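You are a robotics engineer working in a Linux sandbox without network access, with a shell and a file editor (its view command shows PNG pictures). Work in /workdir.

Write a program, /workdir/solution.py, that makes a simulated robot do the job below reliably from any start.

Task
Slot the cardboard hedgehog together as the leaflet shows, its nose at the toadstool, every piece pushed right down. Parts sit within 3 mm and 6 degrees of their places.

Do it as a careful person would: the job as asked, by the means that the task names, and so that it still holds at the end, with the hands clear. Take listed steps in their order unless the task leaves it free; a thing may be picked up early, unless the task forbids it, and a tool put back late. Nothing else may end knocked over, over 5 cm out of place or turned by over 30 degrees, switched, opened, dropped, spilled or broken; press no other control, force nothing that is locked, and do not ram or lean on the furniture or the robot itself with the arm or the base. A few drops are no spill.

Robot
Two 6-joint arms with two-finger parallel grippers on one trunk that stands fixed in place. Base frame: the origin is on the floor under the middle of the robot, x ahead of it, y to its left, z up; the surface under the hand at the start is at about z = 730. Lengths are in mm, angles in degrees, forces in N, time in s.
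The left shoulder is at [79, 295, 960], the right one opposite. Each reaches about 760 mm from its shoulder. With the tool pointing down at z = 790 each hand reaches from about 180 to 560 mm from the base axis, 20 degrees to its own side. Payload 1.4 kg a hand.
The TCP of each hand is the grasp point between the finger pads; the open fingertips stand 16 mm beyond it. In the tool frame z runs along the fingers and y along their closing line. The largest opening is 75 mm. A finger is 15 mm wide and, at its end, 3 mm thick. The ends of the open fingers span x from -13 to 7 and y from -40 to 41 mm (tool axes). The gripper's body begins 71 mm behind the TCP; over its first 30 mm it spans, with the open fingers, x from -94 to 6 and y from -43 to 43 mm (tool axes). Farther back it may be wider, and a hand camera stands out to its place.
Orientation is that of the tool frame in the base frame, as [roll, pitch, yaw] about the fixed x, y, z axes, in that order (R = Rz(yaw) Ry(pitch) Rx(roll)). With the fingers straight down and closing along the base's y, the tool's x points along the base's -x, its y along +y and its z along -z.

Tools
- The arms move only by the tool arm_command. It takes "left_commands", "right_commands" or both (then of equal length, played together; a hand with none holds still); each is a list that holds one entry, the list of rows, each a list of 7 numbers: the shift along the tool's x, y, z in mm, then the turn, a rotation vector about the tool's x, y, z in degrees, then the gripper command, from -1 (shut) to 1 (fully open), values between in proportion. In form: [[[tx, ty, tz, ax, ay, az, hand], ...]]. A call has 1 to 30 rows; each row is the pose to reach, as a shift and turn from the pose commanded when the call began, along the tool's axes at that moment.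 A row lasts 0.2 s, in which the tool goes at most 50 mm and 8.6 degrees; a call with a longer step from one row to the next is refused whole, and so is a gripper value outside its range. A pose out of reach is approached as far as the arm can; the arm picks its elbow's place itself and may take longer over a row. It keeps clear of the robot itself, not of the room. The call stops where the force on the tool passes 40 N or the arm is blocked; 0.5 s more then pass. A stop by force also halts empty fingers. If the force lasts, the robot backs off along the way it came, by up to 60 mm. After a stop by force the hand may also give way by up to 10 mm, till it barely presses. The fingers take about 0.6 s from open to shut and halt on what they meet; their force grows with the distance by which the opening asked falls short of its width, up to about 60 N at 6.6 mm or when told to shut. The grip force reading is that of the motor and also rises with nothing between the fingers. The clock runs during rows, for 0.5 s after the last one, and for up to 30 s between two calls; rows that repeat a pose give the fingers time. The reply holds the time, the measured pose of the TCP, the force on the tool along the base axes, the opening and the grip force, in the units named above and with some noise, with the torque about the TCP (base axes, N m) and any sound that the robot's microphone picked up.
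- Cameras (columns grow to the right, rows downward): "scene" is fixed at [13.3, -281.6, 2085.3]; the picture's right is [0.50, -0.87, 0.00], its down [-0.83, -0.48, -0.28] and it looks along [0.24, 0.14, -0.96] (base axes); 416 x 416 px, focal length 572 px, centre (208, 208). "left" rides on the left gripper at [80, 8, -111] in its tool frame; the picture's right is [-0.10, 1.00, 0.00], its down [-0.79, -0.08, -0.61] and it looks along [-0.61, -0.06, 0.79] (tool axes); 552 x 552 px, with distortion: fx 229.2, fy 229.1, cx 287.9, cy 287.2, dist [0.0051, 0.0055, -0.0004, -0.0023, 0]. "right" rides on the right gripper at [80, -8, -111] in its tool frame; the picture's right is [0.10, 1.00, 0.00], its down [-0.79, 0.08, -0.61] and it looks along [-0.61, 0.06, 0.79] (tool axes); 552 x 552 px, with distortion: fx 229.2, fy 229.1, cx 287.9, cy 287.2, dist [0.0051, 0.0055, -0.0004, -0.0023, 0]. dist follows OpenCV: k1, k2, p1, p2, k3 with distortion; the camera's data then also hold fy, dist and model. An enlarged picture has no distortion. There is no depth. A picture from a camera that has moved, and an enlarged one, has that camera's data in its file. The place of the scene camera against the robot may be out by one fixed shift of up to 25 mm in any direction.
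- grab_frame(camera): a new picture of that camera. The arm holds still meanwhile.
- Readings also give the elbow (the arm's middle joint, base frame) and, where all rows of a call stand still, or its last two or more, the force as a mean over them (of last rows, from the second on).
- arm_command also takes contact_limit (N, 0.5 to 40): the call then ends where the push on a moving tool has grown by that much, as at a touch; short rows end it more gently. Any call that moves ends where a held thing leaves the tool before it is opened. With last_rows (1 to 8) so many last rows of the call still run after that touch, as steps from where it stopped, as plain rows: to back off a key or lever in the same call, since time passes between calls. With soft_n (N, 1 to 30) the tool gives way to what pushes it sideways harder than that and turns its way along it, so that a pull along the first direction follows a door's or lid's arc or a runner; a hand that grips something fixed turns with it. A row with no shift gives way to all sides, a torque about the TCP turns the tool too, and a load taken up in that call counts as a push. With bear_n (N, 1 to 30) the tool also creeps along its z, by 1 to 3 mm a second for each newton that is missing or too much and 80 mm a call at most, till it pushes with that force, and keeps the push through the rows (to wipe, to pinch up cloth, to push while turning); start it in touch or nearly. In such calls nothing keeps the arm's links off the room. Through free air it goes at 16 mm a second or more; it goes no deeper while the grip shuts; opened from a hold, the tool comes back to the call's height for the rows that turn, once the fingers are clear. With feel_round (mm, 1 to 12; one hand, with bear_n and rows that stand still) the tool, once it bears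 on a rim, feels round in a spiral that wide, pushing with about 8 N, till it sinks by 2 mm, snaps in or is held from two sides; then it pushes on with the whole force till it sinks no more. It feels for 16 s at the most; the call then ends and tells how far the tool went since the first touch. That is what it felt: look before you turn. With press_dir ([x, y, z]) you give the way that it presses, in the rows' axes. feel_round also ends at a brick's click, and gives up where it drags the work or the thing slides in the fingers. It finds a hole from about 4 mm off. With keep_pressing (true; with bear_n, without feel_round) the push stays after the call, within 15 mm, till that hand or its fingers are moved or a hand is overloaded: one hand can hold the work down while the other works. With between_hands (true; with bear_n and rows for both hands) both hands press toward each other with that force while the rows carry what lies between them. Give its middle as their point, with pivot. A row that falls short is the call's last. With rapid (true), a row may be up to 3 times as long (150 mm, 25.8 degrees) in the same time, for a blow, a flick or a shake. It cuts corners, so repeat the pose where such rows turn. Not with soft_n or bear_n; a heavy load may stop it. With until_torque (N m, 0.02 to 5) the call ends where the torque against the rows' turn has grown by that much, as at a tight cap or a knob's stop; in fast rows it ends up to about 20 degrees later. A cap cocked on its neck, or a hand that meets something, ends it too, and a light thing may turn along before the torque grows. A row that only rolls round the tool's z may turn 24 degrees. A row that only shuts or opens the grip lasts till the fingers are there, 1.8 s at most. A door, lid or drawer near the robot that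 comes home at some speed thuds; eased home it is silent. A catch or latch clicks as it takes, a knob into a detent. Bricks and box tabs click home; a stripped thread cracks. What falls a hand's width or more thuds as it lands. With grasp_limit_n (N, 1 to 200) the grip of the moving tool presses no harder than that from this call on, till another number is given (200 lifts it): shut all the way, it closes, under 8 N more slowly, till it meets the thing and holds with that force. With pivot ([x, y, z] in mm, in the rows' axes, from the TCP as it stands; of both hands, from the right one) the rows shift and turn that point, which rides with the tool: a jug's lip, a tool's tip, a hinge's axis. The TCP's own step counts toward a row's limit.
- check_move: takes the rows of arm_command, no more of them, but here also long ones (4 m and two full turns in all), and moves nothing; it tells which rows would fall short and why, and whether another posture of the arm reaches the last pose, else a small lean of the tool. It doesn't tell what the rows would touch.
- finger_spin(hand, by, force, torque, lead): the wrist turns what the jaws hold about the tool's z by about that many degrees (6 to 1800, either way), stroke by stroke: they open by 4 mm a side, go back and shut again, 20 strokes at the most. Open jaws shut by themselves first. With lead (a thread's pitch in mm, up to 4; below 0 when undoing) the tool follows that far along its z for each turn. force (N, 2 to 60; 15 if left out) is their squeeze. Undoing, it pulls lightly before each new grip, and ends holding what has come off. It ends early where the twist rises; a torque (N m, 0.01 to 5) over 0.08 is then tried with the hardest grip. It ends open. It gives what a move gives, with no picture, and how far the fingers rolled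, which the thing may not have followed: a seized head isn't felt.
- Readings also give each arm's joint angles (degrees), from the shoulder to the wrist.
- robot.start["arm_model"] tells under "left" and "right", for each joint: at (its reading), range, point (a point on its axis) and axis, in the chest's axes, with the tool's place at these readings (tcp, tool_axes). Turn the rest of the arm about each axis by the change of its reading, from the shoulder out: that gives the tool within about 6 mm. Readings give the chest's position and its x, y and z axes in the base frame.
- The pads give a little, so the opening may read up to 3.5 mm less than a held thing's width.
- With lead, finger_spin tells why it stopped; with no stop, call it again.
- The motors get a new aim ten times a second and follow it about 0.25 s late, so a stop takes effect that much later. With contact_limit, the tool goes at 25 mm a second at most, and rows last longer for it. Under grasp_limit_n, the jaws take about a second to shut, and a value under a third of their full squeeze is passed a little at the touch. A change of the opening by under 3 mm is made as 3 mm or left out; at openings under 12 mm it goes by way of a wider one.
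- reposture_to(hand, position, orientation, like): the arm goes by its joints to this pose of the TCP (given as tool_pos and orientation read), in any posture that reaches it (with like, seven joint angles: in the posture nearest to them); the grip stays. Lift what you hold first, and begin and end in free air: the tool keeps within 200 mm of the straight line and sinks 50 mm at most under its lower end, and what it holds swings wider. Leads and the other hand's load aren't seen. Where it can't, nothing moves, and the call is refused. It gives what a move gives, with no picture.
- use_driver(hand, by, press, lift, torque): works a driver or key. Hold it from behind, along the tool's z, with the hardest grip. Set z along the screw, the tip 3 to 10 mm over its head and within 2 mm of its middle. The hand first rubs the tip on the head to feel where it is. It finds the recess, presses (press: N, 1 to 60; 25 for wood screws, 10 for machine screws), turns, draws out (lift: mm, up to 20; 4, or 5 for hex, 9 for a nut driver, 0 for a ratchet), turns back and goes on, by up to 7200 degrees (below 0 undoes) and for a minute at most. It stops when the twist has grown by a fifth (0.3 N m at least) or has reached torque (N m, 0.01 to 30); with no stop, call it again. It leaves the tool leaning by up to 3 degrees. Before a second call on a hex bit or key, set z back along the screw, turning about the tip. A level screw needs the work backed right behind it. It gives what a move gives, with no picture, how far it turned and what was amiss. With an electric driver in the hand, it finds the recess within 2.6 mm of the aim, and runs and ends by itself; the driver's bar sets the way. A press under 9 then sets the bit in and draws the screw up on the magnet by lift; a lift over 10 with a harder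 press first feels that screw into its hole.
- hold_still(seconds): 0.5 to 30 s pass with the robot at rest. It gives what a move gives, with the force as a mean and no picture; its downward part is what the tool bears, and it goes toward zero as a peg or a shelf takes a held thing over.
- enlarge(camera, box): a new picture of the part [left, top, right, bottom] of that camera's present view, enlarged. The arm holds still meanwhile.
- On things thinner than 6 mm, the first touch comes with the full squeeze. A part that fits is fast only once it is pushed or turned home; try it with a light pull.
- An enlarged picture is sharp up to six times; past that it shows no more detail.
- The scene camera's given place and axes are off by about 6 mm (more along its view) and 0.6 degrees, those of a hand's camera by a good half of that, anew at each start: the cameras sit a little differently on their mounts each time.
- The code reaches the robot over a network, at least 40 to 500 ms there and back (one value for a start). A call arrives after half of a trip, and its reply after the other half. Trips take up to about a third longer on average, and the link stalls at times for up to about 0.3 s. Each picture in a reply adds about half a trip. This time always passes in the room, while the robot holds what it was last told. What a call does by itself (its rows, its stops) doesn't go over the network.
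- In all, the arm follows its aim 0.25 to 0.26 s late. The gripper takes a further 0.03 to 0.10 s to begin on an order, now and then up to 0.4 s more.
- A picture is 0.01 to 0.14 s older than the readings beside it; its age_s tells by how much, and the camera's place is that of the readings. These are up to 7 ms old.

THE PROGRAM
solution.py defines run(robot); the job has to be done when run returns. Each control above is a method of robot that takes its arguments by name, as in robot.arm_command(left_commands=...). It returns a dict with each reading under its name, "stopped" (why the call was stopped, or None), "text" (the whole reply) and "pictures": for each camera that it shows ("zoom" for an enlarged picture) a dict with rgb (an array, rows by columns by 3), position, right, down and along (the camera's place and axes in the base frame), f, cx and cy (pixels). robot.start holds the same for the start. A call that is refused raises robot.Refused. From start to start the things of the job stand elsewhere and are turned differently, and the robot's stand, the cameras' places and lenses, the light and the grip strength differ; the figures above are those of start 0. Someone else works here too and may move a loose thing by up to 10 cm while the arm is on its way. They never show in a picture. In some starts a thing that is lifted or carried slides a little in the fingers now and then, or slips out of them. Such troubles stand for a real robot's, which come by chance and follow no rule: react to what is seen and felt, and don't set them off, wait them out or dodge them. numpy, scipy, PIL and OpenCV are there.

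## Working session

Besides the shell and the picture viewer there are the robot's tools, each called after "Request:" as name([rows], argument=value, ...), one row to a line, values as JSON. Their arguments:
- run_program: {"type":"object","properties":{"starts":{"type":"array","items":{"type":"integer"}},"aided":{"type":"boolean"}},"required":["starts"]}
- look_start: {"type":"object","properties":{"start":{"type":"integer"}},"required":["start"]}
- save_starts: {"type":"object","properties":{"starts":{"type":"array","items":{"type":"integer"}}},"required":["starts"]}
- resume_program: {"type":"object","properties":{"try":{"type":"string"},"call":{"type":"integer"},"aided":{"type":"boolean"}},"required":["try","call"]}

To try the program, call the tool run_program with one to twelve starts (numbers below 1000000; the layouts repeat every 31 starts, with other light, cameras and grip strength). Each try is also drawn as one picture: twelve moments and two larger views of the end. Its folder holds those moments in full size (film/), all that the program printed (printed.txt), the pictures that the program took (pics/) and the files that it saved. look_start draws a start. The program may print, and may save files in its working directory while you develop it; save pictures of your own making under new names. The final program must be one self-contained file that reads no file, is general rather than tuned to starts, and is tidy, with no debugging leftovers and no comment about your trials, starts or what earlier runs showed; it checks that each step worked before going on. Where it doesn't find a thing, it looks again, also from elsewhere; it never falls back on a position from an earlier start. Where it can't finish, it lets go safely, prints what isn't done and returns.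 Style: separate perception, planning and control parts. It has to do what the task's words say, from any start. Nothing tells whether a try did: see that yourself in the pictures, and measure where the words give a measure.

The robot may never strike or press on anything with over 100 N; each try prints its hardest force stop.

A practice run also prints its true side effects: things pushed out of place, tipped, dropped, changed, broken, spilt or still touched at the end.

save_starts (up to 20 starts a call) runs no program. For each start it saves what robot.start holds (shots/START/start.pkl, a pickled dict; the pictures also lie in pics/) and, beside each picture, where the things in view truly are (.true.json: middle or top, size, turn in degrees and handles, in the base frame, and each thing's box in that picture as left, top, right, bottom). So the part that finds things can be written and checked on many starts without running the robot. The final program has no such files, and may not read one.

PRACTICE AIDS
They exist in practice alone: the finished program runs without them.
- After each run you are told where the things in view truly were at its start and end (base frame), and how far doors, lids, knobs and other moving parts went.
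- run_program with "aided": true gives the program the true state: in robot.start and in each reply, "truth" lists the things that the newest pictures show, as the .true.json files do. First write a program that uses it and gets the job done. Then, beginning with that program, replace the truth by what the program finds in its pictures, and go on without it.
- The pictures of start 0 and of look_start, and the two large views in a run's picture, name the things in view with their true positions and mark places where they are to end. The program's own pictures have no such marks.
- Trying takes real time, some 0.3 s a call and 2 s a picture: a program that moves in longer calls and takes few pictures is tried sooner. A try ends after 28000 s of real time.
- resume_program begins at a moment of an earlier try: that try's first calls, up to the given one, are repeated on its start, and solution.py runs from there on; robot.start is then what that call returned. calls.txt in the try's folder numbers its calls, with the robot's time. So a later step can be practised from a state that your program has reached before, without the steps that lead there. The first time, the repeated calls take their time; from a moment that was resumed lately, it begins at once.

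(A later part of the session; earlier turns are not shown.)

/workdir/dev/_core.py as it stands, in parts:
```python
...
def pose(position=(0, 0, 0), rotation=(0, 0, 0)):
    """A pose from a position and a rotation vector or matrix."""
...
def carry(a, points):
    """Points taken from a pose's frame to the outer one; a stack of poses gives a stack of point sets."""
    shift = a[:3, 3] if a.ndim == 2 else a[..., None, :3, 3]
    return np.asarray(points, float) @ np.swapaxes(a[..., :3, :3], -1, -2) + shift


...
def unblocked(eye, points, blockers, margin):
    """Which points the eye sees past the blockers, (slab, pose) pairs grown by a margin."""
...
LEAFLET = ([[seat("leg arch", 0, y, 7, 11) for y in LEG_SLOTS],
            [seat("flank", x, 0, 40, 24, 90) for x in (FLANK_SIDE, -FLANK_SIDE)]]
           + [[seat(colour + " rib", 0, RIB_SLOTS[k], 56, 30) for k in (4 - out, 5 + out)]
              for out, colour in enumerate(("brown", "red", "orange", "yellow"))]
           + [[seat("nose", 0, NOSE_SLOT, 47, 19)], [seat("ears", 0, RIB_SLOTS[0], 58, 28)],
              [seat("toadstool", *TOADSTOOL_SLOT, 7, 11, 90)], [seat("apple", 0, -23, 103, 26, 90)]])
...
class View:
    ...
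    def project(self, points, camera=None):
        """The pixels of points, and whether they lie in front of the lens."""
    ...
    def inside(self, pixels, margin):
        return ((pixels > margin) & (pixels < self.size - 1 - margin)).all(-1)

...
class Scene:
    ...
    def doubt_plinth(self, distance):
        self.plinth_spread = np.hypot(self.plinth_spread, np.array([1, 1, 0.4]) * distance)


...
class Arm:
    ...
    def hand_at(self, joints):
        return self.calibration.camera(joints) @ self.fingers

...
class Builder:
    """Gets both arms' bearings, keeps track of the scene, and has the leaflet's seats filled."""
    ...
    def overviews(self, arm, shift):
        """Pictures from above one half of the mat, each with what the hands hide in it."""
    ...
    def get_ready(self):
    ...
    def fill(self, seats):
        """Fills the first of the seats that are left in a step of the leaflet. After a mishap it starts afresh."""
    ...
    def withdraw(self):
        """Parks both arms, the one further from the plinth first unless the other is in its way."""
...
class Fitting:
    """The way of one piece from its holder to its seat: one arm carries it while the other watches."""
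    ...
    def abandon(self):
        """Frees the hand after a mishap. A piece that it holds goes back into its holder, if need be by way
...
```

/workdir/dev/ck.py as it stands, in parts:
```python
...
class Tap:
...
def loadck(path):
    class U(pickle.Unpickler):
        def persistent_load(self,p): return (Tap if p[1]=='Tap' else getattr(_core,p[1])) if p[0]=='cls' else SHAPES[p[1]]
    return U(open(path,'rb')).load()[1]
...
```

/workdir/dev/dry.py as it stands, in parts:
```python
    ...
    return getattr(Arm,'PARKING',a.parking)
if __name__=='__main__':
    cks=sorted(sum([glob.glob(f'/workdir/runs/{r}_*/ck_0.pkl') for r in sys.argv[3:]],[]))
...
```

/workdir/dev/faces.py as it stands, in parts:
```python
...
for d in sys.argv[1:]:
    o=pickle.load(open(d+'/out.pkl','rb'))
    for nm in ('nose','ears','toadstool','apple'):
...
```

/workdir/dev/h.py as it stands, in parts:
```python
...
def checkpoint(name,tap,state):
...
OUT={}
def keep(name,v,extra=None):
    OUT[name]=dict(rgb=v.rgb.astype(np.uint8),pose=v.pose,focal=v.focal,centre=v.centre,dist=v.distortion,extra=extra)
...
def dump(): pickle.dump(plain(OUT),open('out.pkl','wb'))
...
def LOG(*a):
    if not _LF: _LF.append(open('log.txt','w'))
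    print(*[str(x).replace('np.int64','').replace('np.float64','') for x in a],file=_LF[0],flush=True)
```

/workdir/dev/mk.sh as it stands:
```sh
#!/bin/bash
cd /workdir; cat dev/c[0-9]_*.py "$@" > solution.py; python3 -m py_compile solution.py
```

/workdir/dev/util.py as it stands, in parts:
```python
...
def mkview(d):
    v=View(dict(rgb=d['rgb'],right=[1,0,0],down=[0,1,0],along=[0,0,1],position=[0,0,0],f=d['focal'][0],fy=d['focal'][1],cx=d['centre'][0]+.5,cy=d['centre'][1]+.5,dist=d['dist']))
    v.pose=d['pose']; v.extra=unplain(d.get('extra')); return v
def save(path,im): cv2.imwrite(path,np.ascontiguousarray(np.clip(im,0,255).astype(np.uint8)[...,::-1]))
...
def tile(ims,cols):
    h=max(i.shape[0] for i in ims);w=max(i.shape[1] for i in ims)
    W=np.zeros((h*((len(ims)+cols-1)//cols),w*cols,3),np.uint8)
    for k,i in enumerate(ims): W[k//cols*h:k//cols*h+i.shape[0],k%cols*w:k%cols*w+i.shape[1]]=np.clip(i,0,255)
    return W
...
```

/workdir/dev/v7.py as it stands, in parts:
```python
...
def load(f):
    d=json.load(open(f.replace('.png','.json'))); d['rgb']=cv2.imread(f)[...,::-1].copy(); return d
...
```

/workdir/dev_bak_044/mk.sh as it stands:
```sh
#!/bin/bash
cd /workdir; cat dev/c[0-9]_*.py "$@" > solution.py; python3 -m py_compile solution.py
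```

```bash
cd /workdir && cat dev/ck.py && cat > dev/t5.py <<'E'

class Dropped(Exception): pass
DROP={'on':False}
TRUTH={}
_bring=Fitting.bring
def bring(self):
    if DROP['on']:
        arm=self.arm; DROP['f']=self
        def play(aims,widths=None):
            k=RNG.integers(1,len(aims)-2)
            del arm.play
            LOG('DROP at row',k,'of',len(aims), arm.hand_at(aims[k])[:3,3].round())
            arm.play(aims[:k+4],np.where(np.arange(len(aims))<k,0,12)[:k+4])
            raise Dropped
        arm.play=play
    _bring(self)
Fitting.bring=bring
class Tap2(Tap):
    def __getattr__(s,name):
        g=Tap.__getattr__(s,name)
        def h(**k):
            r=g(**k)
            if name=='grab_frame': TRUTH['last']=r.get('truth')
            return r
        return h
def run(robot):
  global RNG
  RNG=np.random.default_rng(int(np.sum(robot.start['pictures']['scene']['rgb'])))
  try:
    tap=Tap2(robot); b=Builder(tap); b.get_ready()
    todo=[seats[k:] for seats in LEAFLET for k in range(len(seats))]
    n=RNG.integers(0,13)
    for seats in todo[:n]: b.fill(seats)
    DROP['on']=True
    for i,seats in enumerate(todo[n:n+4]):
        try: b.fill(seats)
        except Dropped: pass
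        f=DROP['f']; f.abandon(); b.withdraw(); b.scene.doubt_plinth(3.0)
        DROP['p']=f.piece
        checkpoint(f'd{i}',tap,b)
        truth=[]
        for arm in b.arms:
            for j,(v,bl) in enumerate(b.overviews(arm,0)):
                keep(f'd{i}_{arm.side}{j}',v,(b.scene.plinth,bl))
                truth.append(TRUTH['last'])
        v=b.arms[0].robot.grab_frame(camera='scene'); truth.append(TRUTH['last'])
        OUT[f'd{i}']=dict(name=f.piece.name,index=b.scene.pieces.index(f.piece),truth=truth,kits=[a.calibration.kit for a in b.arms])
        b.scene.pieces.remove(f.piece)
  finally:
    dump(); sys.stdout.flush()
E
dev/mk.sh dev/h.py dev/t5.py; python3 -c "
import random
r=random.SystemRandom()
print([r.randrange(1000,1000000) for _ in range(10)])"
```

```text
from util import *
import _core
class Tap:
    def __setstate__(s,d): s.__dict__.update(d)
def loadck(path):
    class U(pickle.Unpickler):
        def persistent_load(self,p): return (Tap if p[1]=='Tap' else getattr(_core,p[1])) if p[0]=='cls' else SHAPES[p[1]]
    return U(open(path,'rb')).load()[1]
def lastck(run): return loadck(max(glob.glob(run+'/ck_*.pkl'),key=lambda f:int(f.split('_')[-1][:-4])))
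def allsightings(run):
    out={0:{},1:{}}
    for f in glob.glob(run+'/ck_*.pkl'):
        b=loadck(f)
        for k,a in enumerate(b.arms):
            for q,c in a.calibration.sightings: out[k][tuple(np.round(q/4).astype(int))]=(q,c)
    return b,[list(o.values()) for o in out.values()]
[67461, 198427, 966330, 750810, 303769, 232512, 60130, 475515, 712276, 806987]
```

Request:
run_program(starts=[67461,198427,966330,750810,303769,232512,60130,475515], aided=true)

```text
start 67461: the program ran to its end; ended at 629 s after 394 calls; force stops 0; side effects: none; picture: runs/046_start67461/film.png
truly, at the start (base frame, mm): leg arch middle [500.0, 260.0, 778.0], turned -90.0 degrees; leg arch middle [500.0, -360.0, 778.0], turned -90.0 degrees; hedgehog flank middle [350.0, -43.0, 773.0], turned -90.0 degrees; hedgehog flank middle [295.0, -43.0, 773.0], turned -90.0 degrees; yellow spiny rib middle [500.0, 170.0, 777.0], turned -90.0 degrees; orange spiny rib middle [500.0, 125.0, 781.0], turned -90.0 degrees; red spiny rib middle [335.0, 215.0, 785.0], turned -90.0 degrees; brown spiny rib middle [335.0, 125.0, 788.0], turned -90.0 degrees; brown spiny rib middle [335.0, -315.0, 788.0], turned -90.0 degrees; red spiny rib middle [335.0, -225.0, 785.0], turned -90.0 degrees; orange spiny rib middle [500.0, -270.0, 781.0], turned -90.0 degrees; yellow spiny rib middle [335.0, -270.0, 777.0], turned -90.0 degrees; ear piece middle [500.0, 215.0, 775.0], turned -90.0 degrees; nose piece middle [500.0, -225.0, 767.0], turned -90.0 degrees; card apple middle [335.0, -360.0, 783.0], turned 0.0 degrees; card toadstool middle [335.0, 260.0, 776.0], turned 0.0 degrees
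truly, at the end (base frame, mm): leg arch middle [475.0, -3.0, 785.0], turned -90.0 degrees; leg arch middle [475.0, -119.0, 785.0], turned -90.0 degrees; hedgehog flank middle [485.0, -42.0, 813.0], turned -90.0 degrees; hedgehog flank middle [463.0, -43.0, 813.0], turned -90.0 degrees; yellow spiny rib middle [500.0, 170.0, 777.0], turned -90.0 degrees; orange spiny rib middle [330.0, 28.0, 787.0], turned -90.0 degrees; red spiny rib middle [332.0, 181.0, 760.0], turned 90.0 degrees; brown spiny rib middle [474.0, -61.0, 844.0], turned -90.0 degrees; brown spiny rib middle [474.0, -84.0, 844.0], turned -90.0 degrees; red spiny rib middle [381.0, -196.0, 785.0], turned -90.0 degrees; orange spiny rib middle [492.0, -207.0, 781.0], turned -90.0 degrees; yellow spiny rib middle [335.0, -270.0, 777.0], turned -90.0 degrees; ear piece middle [500.0, 215.0, 775.0], turned -90.0 degrees; nose piece middle [500.0, -225.0, 767.0], turned -90.0 degrees; card apple middle [335.0, -360.0, 783.0], turned 0.0 degrees; card toadstool middle [335.0, 260.0, 776.0], turned 0.0 degrees

start 198427: the program ran to its end; ended at 1184 s after 633 calls; force stops 0; side effects: none; picture: runs/046_start198427/film.png
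truly, at the start (base frame, mm): leg arch middle [500.0, 260.0, 778.0], turned -90.0 degrees; leg arch middle [500.0, -360.0, 778.0], turned -90.0 degrees; hedgehog flank middle [350.0, -43.0, 773.0], turned -90.0 degrees; hedgehog flank middle [295.0, -43.0, 773.0], turned -90.0 degrees; yellow spiny rib middle [500.0, 170.0, 777.0], turned -90.0 degrees; orange spiny rib middle [500.0, 125.0, 781.0], turned -90.0 degrees; red spiny rib middle [335.0, 215.0, 785.0], turned -90.0 degrees; brown spiny rib middle [335.0, 125.0, 788.0], turned -90.0 degrees; brown spiny rib middle [335.0, -315.0, 788.0], turned -90.0 degrees; red spiny rib middle [335.0, -225.0, 785.0], turned -90.0 degrees; orange spiny rib middle [500.0, -270.0, 781.0], turned -90.0 degrees; yellow spiny rib middle [335.0, -270.0, 777.0], turned -90.0 degrees; ear piece middle [500.0, 215.0, 775.0], turned -90.0 degrees; nose piece middle [500.0, -225.0, 767.0], turned -90.0 degrees; card apple middle [335.0, -360.0, 783.0], turned 0.0 degrees; card toadstool middle [335.0, 260.0, 776.0], turned 0.0 degrees
truly, at the end (base frame, mm): leg arch middle [474.0, -4.0, 785.0], turned -90.0 degrees; hedgehog flank middle [485.0, -43.0, 813.0], turned -90.0 degrees; hedgehog flank middle [463.0, -43.0, 813.0], turned -90.0 degrees; yellow spiny rib middle [474.0, 8.0, 832.0], turned -89.0 degrees; orange spiny rib middle [474.0, -15.0, 836.0], turned -90.0 degrees; red spiny rib middle [474.0, -38.0, 840.0], turned -90.0 degrees; brown spiny rib middle [474.0, -62.0, 844.0], turned -90.0 degrees; brown spiny rib middle [474.0, -84.0, 844.0], turned -90.0 degrees; red spiny rib middle [474.0, -107.0, 840.0], turned -90.0 degrees; orange spiny rib middle [475.0, -131.0, 836.0], turned -90.0 degrees; yellow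 spiny rib middle [475.0, -154.0, 832.0], turned -90.0 degrees; ear piece middle [515.0, 65.0, 797.0], turned -90.0 degrees; nose piece middle [558.0, 30.0, 771.0], turned -100.0 degrees; card apple middle [452.0, -233.0, 783.0], turned 52.0 degrees; card toadstool middle [396.0, 236.0, 752.0], turned -77.0 degrees

start 966330: the program ran to its end; ended at 440 s after 230 calls; force stops 0; side effects: none; picture: runs/046_start966330/film.png
truly, at the start (base frame, mm): leg arch middle [500.0, 260.0, 778.0], turned -90.0 degrees; leg arch middle [500.0, -360.0, 778.0], turned -90.0 degrees; hedgehog flank middle [350.0, -43.0, 773.0], turned -90.0 degrees; hedgehog flank middle [295.0, -43.0, 773.0], turned -90.0 degrees; yellow spiny rib middle [500.0, 170.0, 777.0], turned -90.0 degrees; orange spiny rib middle [500.0, 125.0, 781.0], turned -90.0 degrees; red spiny rib middle [335.0, 215.0, 785.0], turned -90.0 degrees; brown spiny rib middle [335.0, 125.0, 788.0], turned -90.0 degrees; brown spiny rib middle [335.0, -315.0, 788.0], turned -90.0 degrees; red spiny rib middle [335.0, -225.0, 785.0], turned -90.0 degrees; orange spiny rib middle [500.0, -270.0, 781.0], turned -90.0 degrees; yellow spiny rib middle [335.0, -270.0, 777.0], turned -90.0 degrees; ear piece middle [500.0, 215.0, 775.0], turned -90.0 degrees; nose piece middle [500.0, -225.0, 767.0], turned -90.0 degrees; card apple middle [335.0, -360.0, 783.0], turned 0.0 degrees; card toadstool middle [335.0, 260.0, 776.0], turned 0.0 degrees
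truly, at the end (base frame, mm): leg arch middle [475.0, -4.0, 786.0], turned -90.0 degrees; leg arch middle [475.0, -147.0, 770.0], turned 72.0 degrees; hedgehog flank middle [471.0, -46.0, 826.0], turned -90.0 degrees; hedgehog flank middle [327.0, -48.0, 761.0], turned -90.0 degrees; yellow spiny rib middle [500.0, 170.0, 777.0], turned -90.0 degrees; orange spiny rib middle [500.0, 125.0, 781.0], turned -90.0 degrees; red spiny rib middle [335.0, 215.0, 785.0], turned -90.0 degrees; brown spiny rib middle [368.0, 96.0, 788.0], turned -89.0 degrees; brown spiny rib middle [335.0, -315.0, 788.0], turned -90.0 degrees; red spiny rib middle [335.0, -225.0, 785.0], turned -90.0 degrees; orange spiny rib middle [500.0, -270.0, 781.0], turned -90.0 degrees; yellow spiny rib middle [335.0, -270.0, 777.0], turned -90.0 degrees; ear piece middle [500.0, 215.0, 775.0], turned -90.0 degrees; nose piece middle [500.0, -225.0, 767.0], turned -90.0 degrees; card apple middle [335.0, -360.0, 783.0], turned 0.0 degrees; card toadstool middle [335.0, 260.0, 776.0], turned 0.0 degrees

start 750810: the program ran to its end; ended at 723 s after 358 calls; force stops 0; side effects: none; picture: runs/046_start750810/film.png
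truly, at the start (base frame, mm): leg arch middle [500.0, 310.0, 778.0], turned -90.0 degrees; leg arch middle [500.0, -310.0, 778.0], turned -90.0 degrees; hedgehog flank middle [350.0, 7.0, 773.0], turned -90.0 degrees; hedgehog flank middle [295.0, 7.0, 773.0], turned -90.0 degrees; yellow spiny rib middle [500.0, 220.0, 777.0], turned -90.0 degrees; orange spiny rib middle [500.0, 175.0, 781.0], turned -90.0 degrees; red spiny rib middle [335.0, 265.0, 785.0], turned -90.0 degrees; brown spiny rib middle [335.0, 175.0, 788.0], turned -90.0 degrees; brown spiny rib middle [335.0, -265.0, 788.0], turned -90.0 degrees; red spiny rib middle [335.0, -175.0, 785.0], turned -90.0 degrees; orange spiny rib middle [500.0, -220.0, 781.0], turned -90.0 degrees; yellow spiny rib middle [335.0, -220.0, 777.0], turned -90.0 degrees; ear piece middle [500.0, 265.0, 775.0], turned -90.0 degrees; nose piece middle [500.0, -175.0, 767.0], turned -90.0 degrees; card apple middle [335.0, -310.0, 783.0], turned 0.0 degrees; card toadstool middle [335.0, 310.0, 776.0], turned 0.0 degrees
truly, at the end (base frame, mm): leg arch middle [475.0, 46.0, 785.0], turned -90.0 degrees; leg arch middle [475.0, -69.0, 785.0], turned -90.0 degrees; hedgehog flank middle [464.0, 8.0, 813.0], turned -90.0 degrees; hedgehog flank middle [486.0, 7.0, 813.0], turned -90.0 degrees; yellow spiny rib middle [500.0, 220.0, 777.0], turned -90.0 degrees; orange spiny rib middle [514.0, 114.0, 827.0], turned -96.0 degrees; red spiny rib middle [334.0, 265.0, 785.0], turned -90.0 degrees; brown spiny rib middle [475.0, -10.0, 844.0], turned -90.0 degrees; brown spiny rib middle [462.0, -33.0, 861.0], turned -94.0 degrees; red spiny rib middle [322.0, -22.0, 766.0], turned 51.0 degrees; orange spiny rib middle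 [500.0, -220.0, 781.0], turned -90.0 degrees; yellow spiny rib middle [335.0, -220.0, 777.0], turned -90.0 degrees; ear piece middle [500.0, 265.0, 775.0], turned -90.0 degrees; nose piece middle [500.0, -175.0, 767.0], turned -90.0 degrees; card apple middle [335.0, -310.0, 783.0], turned 0.0 degrees; card toadstool middle [335.0, 310.0, 776.0], turned 0.0 degrees

start 303769: the program ran to its end; ended at 771 s after 356 calls; force stops 0; side effects: none; picture: runs/046_start303769/film.png
truly, at the start (base frame, mm): leg arch middle [450.0, 210.0, 778.0], turned -90.0 degrees; leg arch middle [450.0, -410.0, 778.0], turned -90.0 degrees; hedgehog flank middle [300.0, -93.0, 773.0], turned -90.0 degrees; hedgehog flank middle [245.0, -93.0, 773.0], turned -90.0 degrees; yellow spiny rib middle [450.0, 120.0, 777.0], turned -90.0 degrees; orange spiny rib middle [450.0, 75.0, 781.0], turned -90.0 degrees; red spiny rib middle [285.0, 165.0, 785.0], turned -90.0 degrees; brown spiny rib middle [285.0, 75.0, 788.0], turned -90.0 degrees; brown spiny rib middle [285.0, -365.0, 788.0], turned -90.0 degrees; red spiny rib middle [285.0, -275.0, 785.0], turned -90.0 degrees; orange spiny rib middle [450.0, -320.0, 781.0], turned -90.0 degrees; yellow spiny rib middle [285.0, -320.0, 777.0], turned -90.0 degrees; ear piece middle [450.0, 165.0, 775.0], turned -90.0 degrees; nose piece middle [450.0, -275.0, 767.0], turned -90.0 degrees; card apple middle [285.0, -410.0, 783.0], turned 0.0 degrees; card toadstool middle [285.0, 210.0, 776.0], turned 0.0 degrees
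truly, at the end (base frame, mm): leg arch middle [425.0, -54.0, 785.0], turned -90.0 degrees; hedgehog flank middle [435.0, -92.0, 813.0], turned -90.0 degrees; hedgehog flank middle [414.0, -92.0, 813.0], turned -90.0 degrees; yellow spiny rib middle [450.0, 120.0, 777.0], turned -90.0 degrees; orange spiny rib middle [451.0, 71.0, 795.0], turned -90.0 degrees; red spiny rib middle [286.0, 150.0, 785.0], turned -90.0 degrees; brown spiny rib middle [425.0, -111.0, 844.0], turned -90.0 degrees; brown spiny rib middle [362.0, -156.0, 795.0], turned 176.0 degrees; red spiny rib middle [362.0, -215.0, 791.0], turned -138.0 degrees; orange spiny rib middle [450.0, -320.0, 781.0], turned -90.0 degrees; yellow spiny rib middle [285.0, -320.0, 777.0], turned -90.0 degrees; ear piece middle [450.0, 165.0, 775.0], turned -90.0 degrees; nose piece middle [450.0, -275.0, 767.0], turned -90.0 degrees; card apple middle [285.0, -410.0, 783.0], turned 0.0 degrees; card toadstool middle [285.0, 210.0, 776.0], turned 0.0 degrees; hedgehog board middle [365.0, -100.0, 747.0], turned -90.0 degrees

start 232512: the program ran to its end; ended at 462 s after 265 calls; force stops 0; side effects: none; picture: runs/046_start232512/film.png
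truly, at the start (base frame, mm): leg arch middle [500.0, 360.0, 778.0], turned -90.0 degrees; leg arch middle [500.0, -260.0, 778.0], turned -90.0 degrees; hedgehog flank middle [350.0, 57.0, 773.0], turned -90.0 degrees; hedgehog flank middle [295.0, 57.0, 773.0], turned -90.0 degrees; yellow spiny rib middle [500.0, 270.0, 777.0], turned -90.0 degrees; orange spiny rib middle [500.0, 225.0, 781.0], turned -90.0 degrees; red spiny rib middle [335.0, 315.0, 785.0], turned -90.0 degrees; brown spiny rib middle [335.0, 225.0, 788.0], turned -90.0 degrees; brown spiny rib middle [335.0, -215.0, 788.0], turned -90.0 degrees; red spiny rib middle [335.0, -125.0, 785.0], turned -90.0 degrees; orange spiny rib middle [500.0, -170.0, 781.0], turned -90.0 degrees; yellow spiny rib middle [335.0, -170.0, 777.0], turned -90.0 degrees; ear piece middle [500.0, 315.0, 775.0], turned -90.0 degrees; nose piece middle [500.0, -125.0, 767.0], turned -90.0 degrees; card apple middle [335.0, -260.0, 783.0], turned 0.0 degrees; card toadstool middle [335.0, 360.0, 776.0], turned 0.0 degrees
truly, at the end (base frame, mm): leg arch middle [475.0, 96.0, 785.0], turned -90.0 degrees; leg arch middle [475.0, -19.0, 785.0], turned -90.0 degrees; hedgehog flank middle [372.0, 58.0, 761.0], turned -90.0 degrees; hedgehog flank middle [315.0, 51.0, 773.0], turned -90.0 degrees; yellow spiny rib middle [500.0, 270.0, 777.0], turned -90.0 degrees; orange spiny rib middle [500.0, 225.0, 781.0], turned -90.0 degrees; red spiny rib middle [335.0, 315.0, 785.0], turned -90.0 degrees; brown spiny rib middle [466.0, 68.0, 806.0], turned -90.0 degrees; brown spiny rib middle [333.0, -215.0, 788.0], turned -90.0 degrees; red spiny rib middle [335.0, -125.0, 785.0], turned -90.0 degrees; orange spiny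 rib middle [500.0, -170.0, 781.0], turned -90.0 degrees; yellow spiny rib middle [335.0, -170.0, 777.0], turned -90.0 degrees; ear piece middle [500.0, 315.0, 775.0], turned -90.0 degrees; nose piece middle [500.0, -125.0, 767.0], turned -90.0 degrees; card apple middle [335.0, -260.0, 783.0], turned 0.0 degrees; card toadstool middle [335.0, 360.0, 776.0], turned 0.0 degrees

start 60130: the program ran to its end; ended at 878 s after 492 calls; force stops 0; side effects: none; picture: runs/046_start60130/film.png
truly, at the start (base frame, mm): leg arch middle [500.0, 310.0, 778.0], turned -90.0 degrees; leg arch middle [500.0, -310.0, 778.0], turned -90.0 degrees; hedgehog flank middle [350.0, 7.0, 773.0], turned -90.0 degrees; hedgehog flank middle [295.0, 7.0, 773.0], turned -90.0 degrees; yellow spiny rib middle [500.0, 220.0, 777.0], turned -90.0 degrees; orange spiny rib middle [500.0, 175.0, 781.0], turned -90.0 degrees; red spiny rib middle [335.0, 265.0, 785.0], turned -90.0 degrees; brown spiny rib middle [335.0, 175.0, 788.0], turned -90.0 degrees; brown spiny rib middle [335.0, -265.0, 788.0], turned -90.0 degrees; red spiny rib middle [335.0, -175.0, 785.0], turned -90.0 degrees; orange spiny rib middle [500.0, -220.0, 781.0], turned -90.0 degrees; yellow spiny rib middle [335.0, -220.0, 777.0], turned -90.0 degrees; ear piece middle [500.0, 265.0, 775.0], turned -90.0 degrees; nose piece middle [500.0, -175.0, 767.0], turned -90.0 degrees; card apple middle [335.0, -310.0, 783.0], turned 0.0 degrees; card toadstool middle [335.0, 310.0, 776.0], turned 0.0 degrees
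truly, at the end (base frame, mm): leg arch middle [475.0, 46.0, 785.0], turned -90.0 degrees; leg arch middle [475.0, -69.0, 785.0], turned -90.0 degrees; hedgehog flank middle [464.0, 7.0, 813.0], turned -90.0 degrees; hedgehog flank middle [485.0, 7.0, 813.0], turned -90.0 degrees; yellow spiny rib middle [481.0, 110.0, 826.0], turned 90.0 degrees; orange spiny rib middle [474.0, 35.0, 836.0], turned -90.0 degrees; red spiny rib middle [474.0, 12.0, 840.0], turned -90.0 degrees; brown spiny rib middle [474.0, -11.0, 844.0], turned -90.0 degrees; brown spiny rib middle [474.0, -35.0, 844.0], turned -90.0 degrees; red spiny rib middle [474.0, -58.0, 840.0], turned -90.0 degrees; orange spiny rib middle [502.0, -220.0, 781.0], turned -90.0 degrees; yellow spiny rib middle [414.0, -172.0, 782.0], turned -90.0 degrees; ear piece middle [500.0, 265.0, 775.0], turned -90.0 degrees; nose piece middle [594.0, -56.0, 750.0], turned -93.0 degrees; card apple middle [335.0, -310.0, 783.0], turned 0.0 degrees; card toadstool middle [335.0, 310.0, 776.0], turned 0.0 degrees

start 475515: the program ran to its end; ended at 921 s after 580 calls; force stops 0; side effects: none; picture: runs/046_start475515/film.png
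truly, at the start (base frame, mm): leg arch middle [450.0, 260.0, 778.0], turned -90.0 degrees; leg arch middle [450.0, -360.0, 778.0], turned -90.0 degrees; hedgehog flank middle [300.0, -43.0, 773.0], turned -90.0 degrees; hedgehog flank middle [245.0, -43.0, 773.0], turned -90.0 degrees; yellow spiny rib middle [450.0, 170.0, 777.0], turned -90.0 degrees; orange spiny rib middle [450.0, 125.0, 781.0], turned -90.0 degrees; red spiny rib middle [285.0, 215.0, 785.0], turned -90.0 degrees; brown spiny rib middle [285.0, 125.0, 788.0], turned -90.0 degrees; brown spiny rib middle [285.0, -315.0, 788.0], turned -90.0 degrees; red spiny rib middle [285.0, -225.0, 785.0], turned -90.0 degrees; orange spiny rib middle [450.0, -270.0, 781.0], turned -90.0 degrees; yellow spiny rib middle [285.0, -270.0, 777.0], turned -90.0 degrees; ear piece middle [450.0, 215.0, 775.0], turned -90.0 degrees; nose piece middle [450.0, -225.0, 767.0], turned -90.0 degrees; card apple middle [285.0, -360.0, 783.0], turned 0.0 degrees; card toadstool middle [285.0, 260.0, 776.0], turned 0.0 degrees
truly, at the end (base frame, mm): leg arch middle [425.0, -4.0, 785.0], turned -90.0 degrees; leg arch middle [425.0, -119.0, 785.0], turned -90.0 degrees; hedgehog flank middle [414.0, -42.0, 813.0], turned -90.0 degrees; hedgehog flank middle [436.0, -43.0, 813.0], turned -90.0 degrees; yellow spiny rib middle [425.0, 8.0, 832.0], turned -90.0 degrees; orange spiny rib middle [425.0, -15.0, 836.0], turned -90.0 degrees; red spiny rib middle [425.0, -38.0, 840.0], turned -90.0 degrees; brown spiny rib middle [425.0, -61.0, 844.0], turned -90.0 degrees; brown spiny rib middle [425.0, -84.0, 844.0], turned -90.0 degrees; red spiny rib middle [425.0, -107.0, 840.0], turned -90.0 degrees; orange spiny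 rib middle [425.0, -130.0, 836.0], turned -91.0 degrees; yellow spiny rib middle [380.0, -209.0, 777.0], turned -90.0 degrees; ear piece middle [449.0, 215.0, 775.0], turned -90.0 degrees; nose piece middle [429.0, 74.0, 825.0], turned -90.0 degrees; card apple middle [285.0, -360.0, 783.0], turned 0.0 degrees; card toadstool middle [292.0, 253.0, 790.0], turned -6.0 degrees
```

```bash
cd /workdir/dev && sed -i "s/Tap if p\[1\]=='Tap'/Tap if p[1].startswith('Tap')/" ck.py && cat util.py && cat > drops.py <<'E'
from ck import *
KEY={'leg arch':'leg arch','flank':'hedgehog flank','nose':'nose piece','ears':'ear piece','apple':'card apple','toadstool':'card toadstool'}
def cases(run):
    for d in sorted(glob.glob(f'/workdir/runs/{run}_*')):
        o=pickle.load(open(d+'/out.pkl','rb'))
        for i in range(16):
            if f'd{i}' in o: yield d,i,o
if __name__=='__main__':
  for d,i,o in cases('046'):
    e=o[f'd{i}']
    if i==0 and '67461' in d: print(e['truth'][0][0])
    b=loadck(f'{d}/ck_d{i}.pkl')
    key=KEY.get(e['name'],e['name'].replace(' rib',' spiny rib'))
    seen={}
    for t in e['truth']:
        for x in t or []:
            if key in str(x.get('name',x.get('label',''))): seen[tuple(np.round(x['middle']))]=x
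    print(d[-12:],i,e['name'],[(list(map(int,k)),x.get('size')) for k,x in seen.items()])
E
python3 drops.py | cut -c1-260; grep -h DROP ../runs/046*/log.txt | cut -c1-60 | tr '\n' ';'
```

```text
import glob, pickle, sys, os, json
import numpy as np, cv2
np.set_printoptions(suppress=True,linewidth=170)
src=''.join(open(f).read() for f in sorted(glob.glob('/workdir/dev/c[0-9]_*.py')))
open('/workdir/dev/_core.py','w').write(src)
sys.path.insert(0,'/workdir/dev')
from _core import *
def unplain(o):
    if isinstance(o,(tuple,list)):
        if len(o)==3 and isinstance(o[0],str) and o[0]=='slab': return Slab(o[1],o[2])
        return [unplain(v) for v in o]
    return o
def LOG(*a): pass
import _core; _core.LOG=LOG
def mkview(d):
    v=View(dict(rgb=d['rgb'],right=[1,0,0],down=[0,1,0],along=[0,0,1],position=[0,0,0],f=d['focal'][0],fy=d['focal'][1],cx=d['centre'][0]+.5,cy=d['centre'][1]+.5,dist=d['dist']))
    v.pose=d['pose']; v.extra=unplain(d.get('extra')); return v
def save(path,im): cv2.imwrite(path,np.ascontiguousarray(np.clip(im,0,255).astype(np.uint8)[...,::-1]))
def rect(v,T,u0,u1,v0,v1,res,axes=(0,2),off=0,gain=1.5,du=10):
    a,b=np.meshgrid(u0+(np.arange(int((u1-u0)/res))+.5)*res,v1-(np.arange(int((v1-v0)/res))+.5)*res)
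    X=np.full(a.shape+(3,),float(off)); X[...,axes[0]]=a; X[...,axes[1]]=b
    px,ok=v.project(carry(T,X)); px[~ok]=-10
    im=cv2.remap(v.rgb,px.astype(np.float32),None,cv2.INTER_CUBIC)
    im=np.ascontiguousarray((255*np.clip(im/255,0,1)**(1/gain)).astype(np.uint8))
    if du:
      for u in range(-400,400,du):
        x=int(round((u-u0)/res-.5))
        if 0<=x<im.shape[1]: im[::4,x]=(0,255,255); cv2.putText(im,str(u),(x+2,10),0,0.33,(255,255,255))
        y=int(round((v1-u)/res-.5))
        if 0<=y<im.shape[0]: im[y,::4]=(0,255,255); cv2.putText(im,str(u),(0,y-2),0,0.33,(255,255,255))
    return im
def tile(ims,cols):
    h=max(i.shape[0] for i in ims);w=max(i.shape[1] for i in ims)
    W=np.zeros((h*((len(ims)+cols-1)//cols),w*cols,3),np.uint8)
    for k,i in enumerate(ims): W[k//cols*h:k//cols*h+i.shape[0],k%cols*w:k%cols*w+i.shape[1]]=np.clip(i,0,255)
    return W
def lastrun(k=1): return sorted(glob.glob('/workdir/runs/*/'))[-k]
def draw(v,slab,T,scale=1,gamma=.6,seen=None,r=None):
    im=cv2.resize((255*(v.rgb/255)**gamma).astype(np.uint8),None,fx=scale,fy=scale,interpolation=cv2.INTER_CUBIC)
    P=lambda q:tuple((((q+.5)*scale-.5)*16).round().astype(int))
    for (p,d),col in zip(piece_edges(slab,carry(inverse(T),v.pose[:3,3]),1.5),((0,255,255),(255,0,255))):
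        for q in v.project(carry(T,p))[0]:
            if np.abs(q).max()<3000: cv2.circle(im,P(q),8,col,-1,cv2.LINE_AA,4)
    if seen:
        k=0
        for s in seen:
            rr=r[k:k+len(s[1])];k+=len(s[1])
            if s[0] is v:
                for q,e in zip(s[2],rr): cv2.circle(im,P(q),12,(255,255,0) if abs(e)<2 else (255,0,0),-1,cv2.LINE_AA,4)
    return im
DROP at row 16 of 25 [ 15. 103. 180.];DROP at row 9 of 13 [ -5.  95. 149.];DROP at row 8 of 23 [-84. 256.  93.];DROP at row 14 of 26 [  -7. -161.  202.];DROP at row 2 of 11 [-113.   10.  109.];DROP at row 3 of 11 [-126.   -1.  101.];DROP at row 10 of 14 [  1.   2. 154.];DROP at row 2 of 17 [-132. -264.  119.];DROP at row 12 of 18 [  6. -75. 164.];DROP at row 2 of 7 [-129.  221.   95.];DROP at row 9 of 13 [ -3. -70. 166.];DROP at row 4 of 12 [ 23. 150. 153.];DROP at row 7 of 13 [ -21. -144.  149.];DROP at row 20 of 25 [  4. 126. 136.];DROP at row 1 of 13 [ 17. 264. 100.];DROP at row 4 of 23 [-116.  296.   90.];DROP at row 2 of 12 [  29. -219.  122.];DROP at row 10 of 13 [ 10.  61. 149.];DROP at row 6 of 13 [ -46. -162.  145.];DROP at row 16 of 30 [ 54. -44. 235.];DROP at row 2 of 13 [-146.  266.  121.];DROP at row 6 of 14 [ -91. -130.  168.];DROP at row 8 of 12 [-11.  49. 152.];DROP at row 4 of 12 [  10. -196.  153.];DROP at row 12 of 16 [-28. -49. 173.];DROP at row 1 of 18 [-163.  266.  115.];DROP at row 10 of 14 [-27. -67. 163.];DROP at row 6 of 12 [  2.  89. 152.];DROP at row 14 of 19 [  9. -67. 114.];DROP at row 8 of 11 [ 21. -11. 120.];DROP at row 3 of 11 [-126.    1.   99.];DROP at row 5 of 15 [-80. 126. 135.];Traceback (most recent call last):
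  File "/workdir/dev/drops.py", line 17, in <module>
    if key in str(x.get('name',x.get('label',''))): seen[tuple(np.round(x['middle']))]=x
                                                                        ~^^^^^^^^^^
KeyError: 'middle'
```

```bash
cd /workdir/dev && python3 - <<'E'
from drops import *
d,i,o=next(cases('046'))
print(o['d0']['truth'][0][0]); print(o['d0']['truth'][-1][0])
E
```

```text
{'name': 'leg arch', 'centre': [474.0, -4.0, 785.0], 'size': [5.0, 88.0, 57.0], 'yaw': -90.0, 'tilt': 0, 'foot_top_z': [757.0, 814.0]}
{'name': 'leg arch', 'centre': [474.0, -4.0, 785.0], 'size': [5.0, 88.0, 57.0], 'yaw': -90.0, 'tilt': 0, 'foot_top_z': [757.0, 814.0]}
```

```bash
cd /workdir/dev && cat > drops.py <<'E'
from ck import *
KEY={'leg arch':'leg arch','flank':'hedgehog flank','nose':'nose piece','ears':'ear piece','apple':'card apple','toadstool':'card toadstool'}
def cases(run):
    for d in sorted(glob.glob(f'/workdir/runs/{run}_*')):
        o=pickle.load(open(d+'/out.pkl','rb')); taken=[]
        for i in range(16):
            if f'd{i}' not in o: continue
            e=o[f'd{i}']; b=loadck(f'{d}/ck_d{i}.pkl'); piece=b.scene.pieces[e['index']]
            key=KEY.get(e['name'],e['name'].replace(' rib',' spiny rib'))
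            allt={(x['name'],tuple(x['centre'])):x for t in e['truth'] for x in t or []}
            base=np.array(ORG[d.split('start')[1]]+[750.]); shift=np.r_[b.scene.plinth[:2,3],0]-base
            mids=[carry(p.pose,(p.shape.low+p.shape.high)/2) for p in b.scene.pieces if p is not piece and p.name==piece.name]+taken
            c=[x for x in allt.values() if x['name']==key and all(np.linalg.norm(np.array(x['centre'])+shift-m)>6 for m in mids)]
            tr=c[-1] if c else None
            if tr: tr=dict(tr,mid=np.array(tr['centre'])+shift); taken.append(tr['mid'])
            views=[(mkview(v),) for k,v in o.items() if k.startswith(f'd{i}_')]
            yield d[-12:].split('t')[-1]+f'/{i}',b,piece,tr,[(v[0],v[0].extra[1]) for v in views]
ORG={'67461':[475,-50],'198427':[475,-50],'966330':[475,-50],'750810':[475,0],'303769':[425,-100],'232512':[475,50],'60130':[475,0],'475515':[425,-50]}
if __name__=='__main__':
  ims=[]
  for tag,b,piece,tr,sights in cases('046'):
    print(tag,piece.name,tr and (tr['mid'].round().tolist(),tr['yaw'],tr['tilt'],tr['foot_top_z']))
    if tr:
        best=None
        for v,bl in sights:
            px,ok=v.project(tr['mid'][None]); 
            if ok[0] and v.inside(px,50)[0] and unblocked(v.pose[:3,3],tr['mid'][None]+[[0,0,0],[30,0,0],[-30,0,0],[0,30,0],[0,-30,0]],bl,3).all():
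                dd=np.linalg.norm(v.pose[:3,3]-tr['mid'])
                if best is None or dd<best[0]: best=(dd,v,px[0])
        if best:
            dd,v,px=best; h=int(229*90/dd)
            im=cv2.getRectSubPix(v.rgb.astype(np.uint8),(2*h,2*h),tuple(map(float,px)))
            im=cv2.resize((255*(im/255)**.7).astype(np.uint8),(190,190),interpolation=cv2.INTER_CUBIC)
            cv2.putText(im,f"{tag} {piece.name} {tr['tilt']}",(2,12),0,0.38,(255,255,0)); ims.append(im)
  save('/workdir/drops.png',tile(ims,7))
E
python3 drops.py | cut -c1-200
```

```text
198427/0 nose ([93.0, 80.0, 21.0], -100.0, 126, [742.0, 799.0])
198427/1 ears ([50.0, 115.0, 47.0], -90.0, 83, [763.0, 830.0])
198427/2 toadstool ([-69.0, 286.0, 2.0], -77.0, 90, [750.0, 755.0])
198427/3 apple ([-13.0, -183.0, 33.0], 52.0, 0, [750.0, 816.0])
232512/0 flank ([-93.0, 8.0, 11.0], -90.0, 112, [750.0, 772.0])
232512/1 flank ([-150.0, 1.0, 23.0], -90.0, 0, [750.0, 796.0])
232512/2 brown rib ([0.0, 18.0, 56.0], -90.0, 0, [768.0, 845.0])
232512/3 brown rib ([-133.0, -265.0, 38.0], -90.0, 0, [750.0, 827.0])
303769/0 brown rib ([-51.0, -57.0, 43.0], 151.0, 112, [730.0, 855.0])
303769/1 red rib ([-129.0, 251.0, 35.0], -90.0, 0, [750.0, 819.0])
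303769/2 red rib ([-28.0, -84.0, 105.0], -92.0, 32, [793.0, 917.0])
303769/3 orange rib ([36.0, 171.0, 45.0], -90.0, 0, [764.0, 825.0])
475515/0 yellow rib ([-35.0, -159.0, 27.0], -90.0, 0, [750.0, 803.0])
475515/1 nose ([14.0, 124.0, 75.0], -90.0, 0, [808.0, 843.0])
475515/2 ears ([34.0, 265.0, 25.0], -90.0, 0, [750.0, 801.0])
475515/3 toadstool ([-123.0, 303.0, 40.0], -6.0, 0, [764.0, 816.0])
60130/0 orange rib ([37.0, -220.0, 31.0], -90.0, 0, [750.0, 811.0])
60130/1 yellow rib ([16.0, 110.0, 76.0], 90.0, 126, [806.0, 846.0])
60130/2 yellow rib ([-51.0, -172.0, 32.0], -90.0, 8, [749.0, 815.0])
60130/3 nose ([129.0, -56.0, 0.0], -93.0, 137, [722.0, 778.0])
67461/0 red rib ([-153.0, 232.0, 10.0], 90.0, 103, [750.0, 771.0])
67461/1 red rib ([-104.0, -145.0, 35.0], -90.0, 0, [750.0, 819.0])
67461/2 orange rib ([-155.0, 79.0, 37.0], -90.0, 159, [738.0, 837.0])
67461/3 orange rib ([7.0, -156.0, 31.0], -90.0, 0, [750.0, 811.0])
750810/0 brown rib ([-23.0, -33.0, 111.0], -94.0, 44, [817.0, 905.0])
750810/1 red rib ([-151.0, 265.0, 35.0], -90.0, 0, [750.0, 819.0])
750810/2 red rib ([-164.0, -22.0, 16.0], -10.0, 90, [764.0, 769.0])
750810/3 orange rib ([29.0, 114.0, 77.0], -96.0, 43, [765.0, 889.0])
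966330/0 leg arch ([10.0, -97.0, 20.0], 90.0, 90, [768.0, 773.0])
966330/1 flank ([6.0, 4.0, 77.0], -90.0, 16, [768.0, 885.0])
966330/2 flank ([-138.0, 2.0, 11.0], -90.0, 68, [750.0, 772.0])
966330/3 brown rib ([-98.0, 146.0, 38.0], -89.0, 0, [750.0, 827.0])
```

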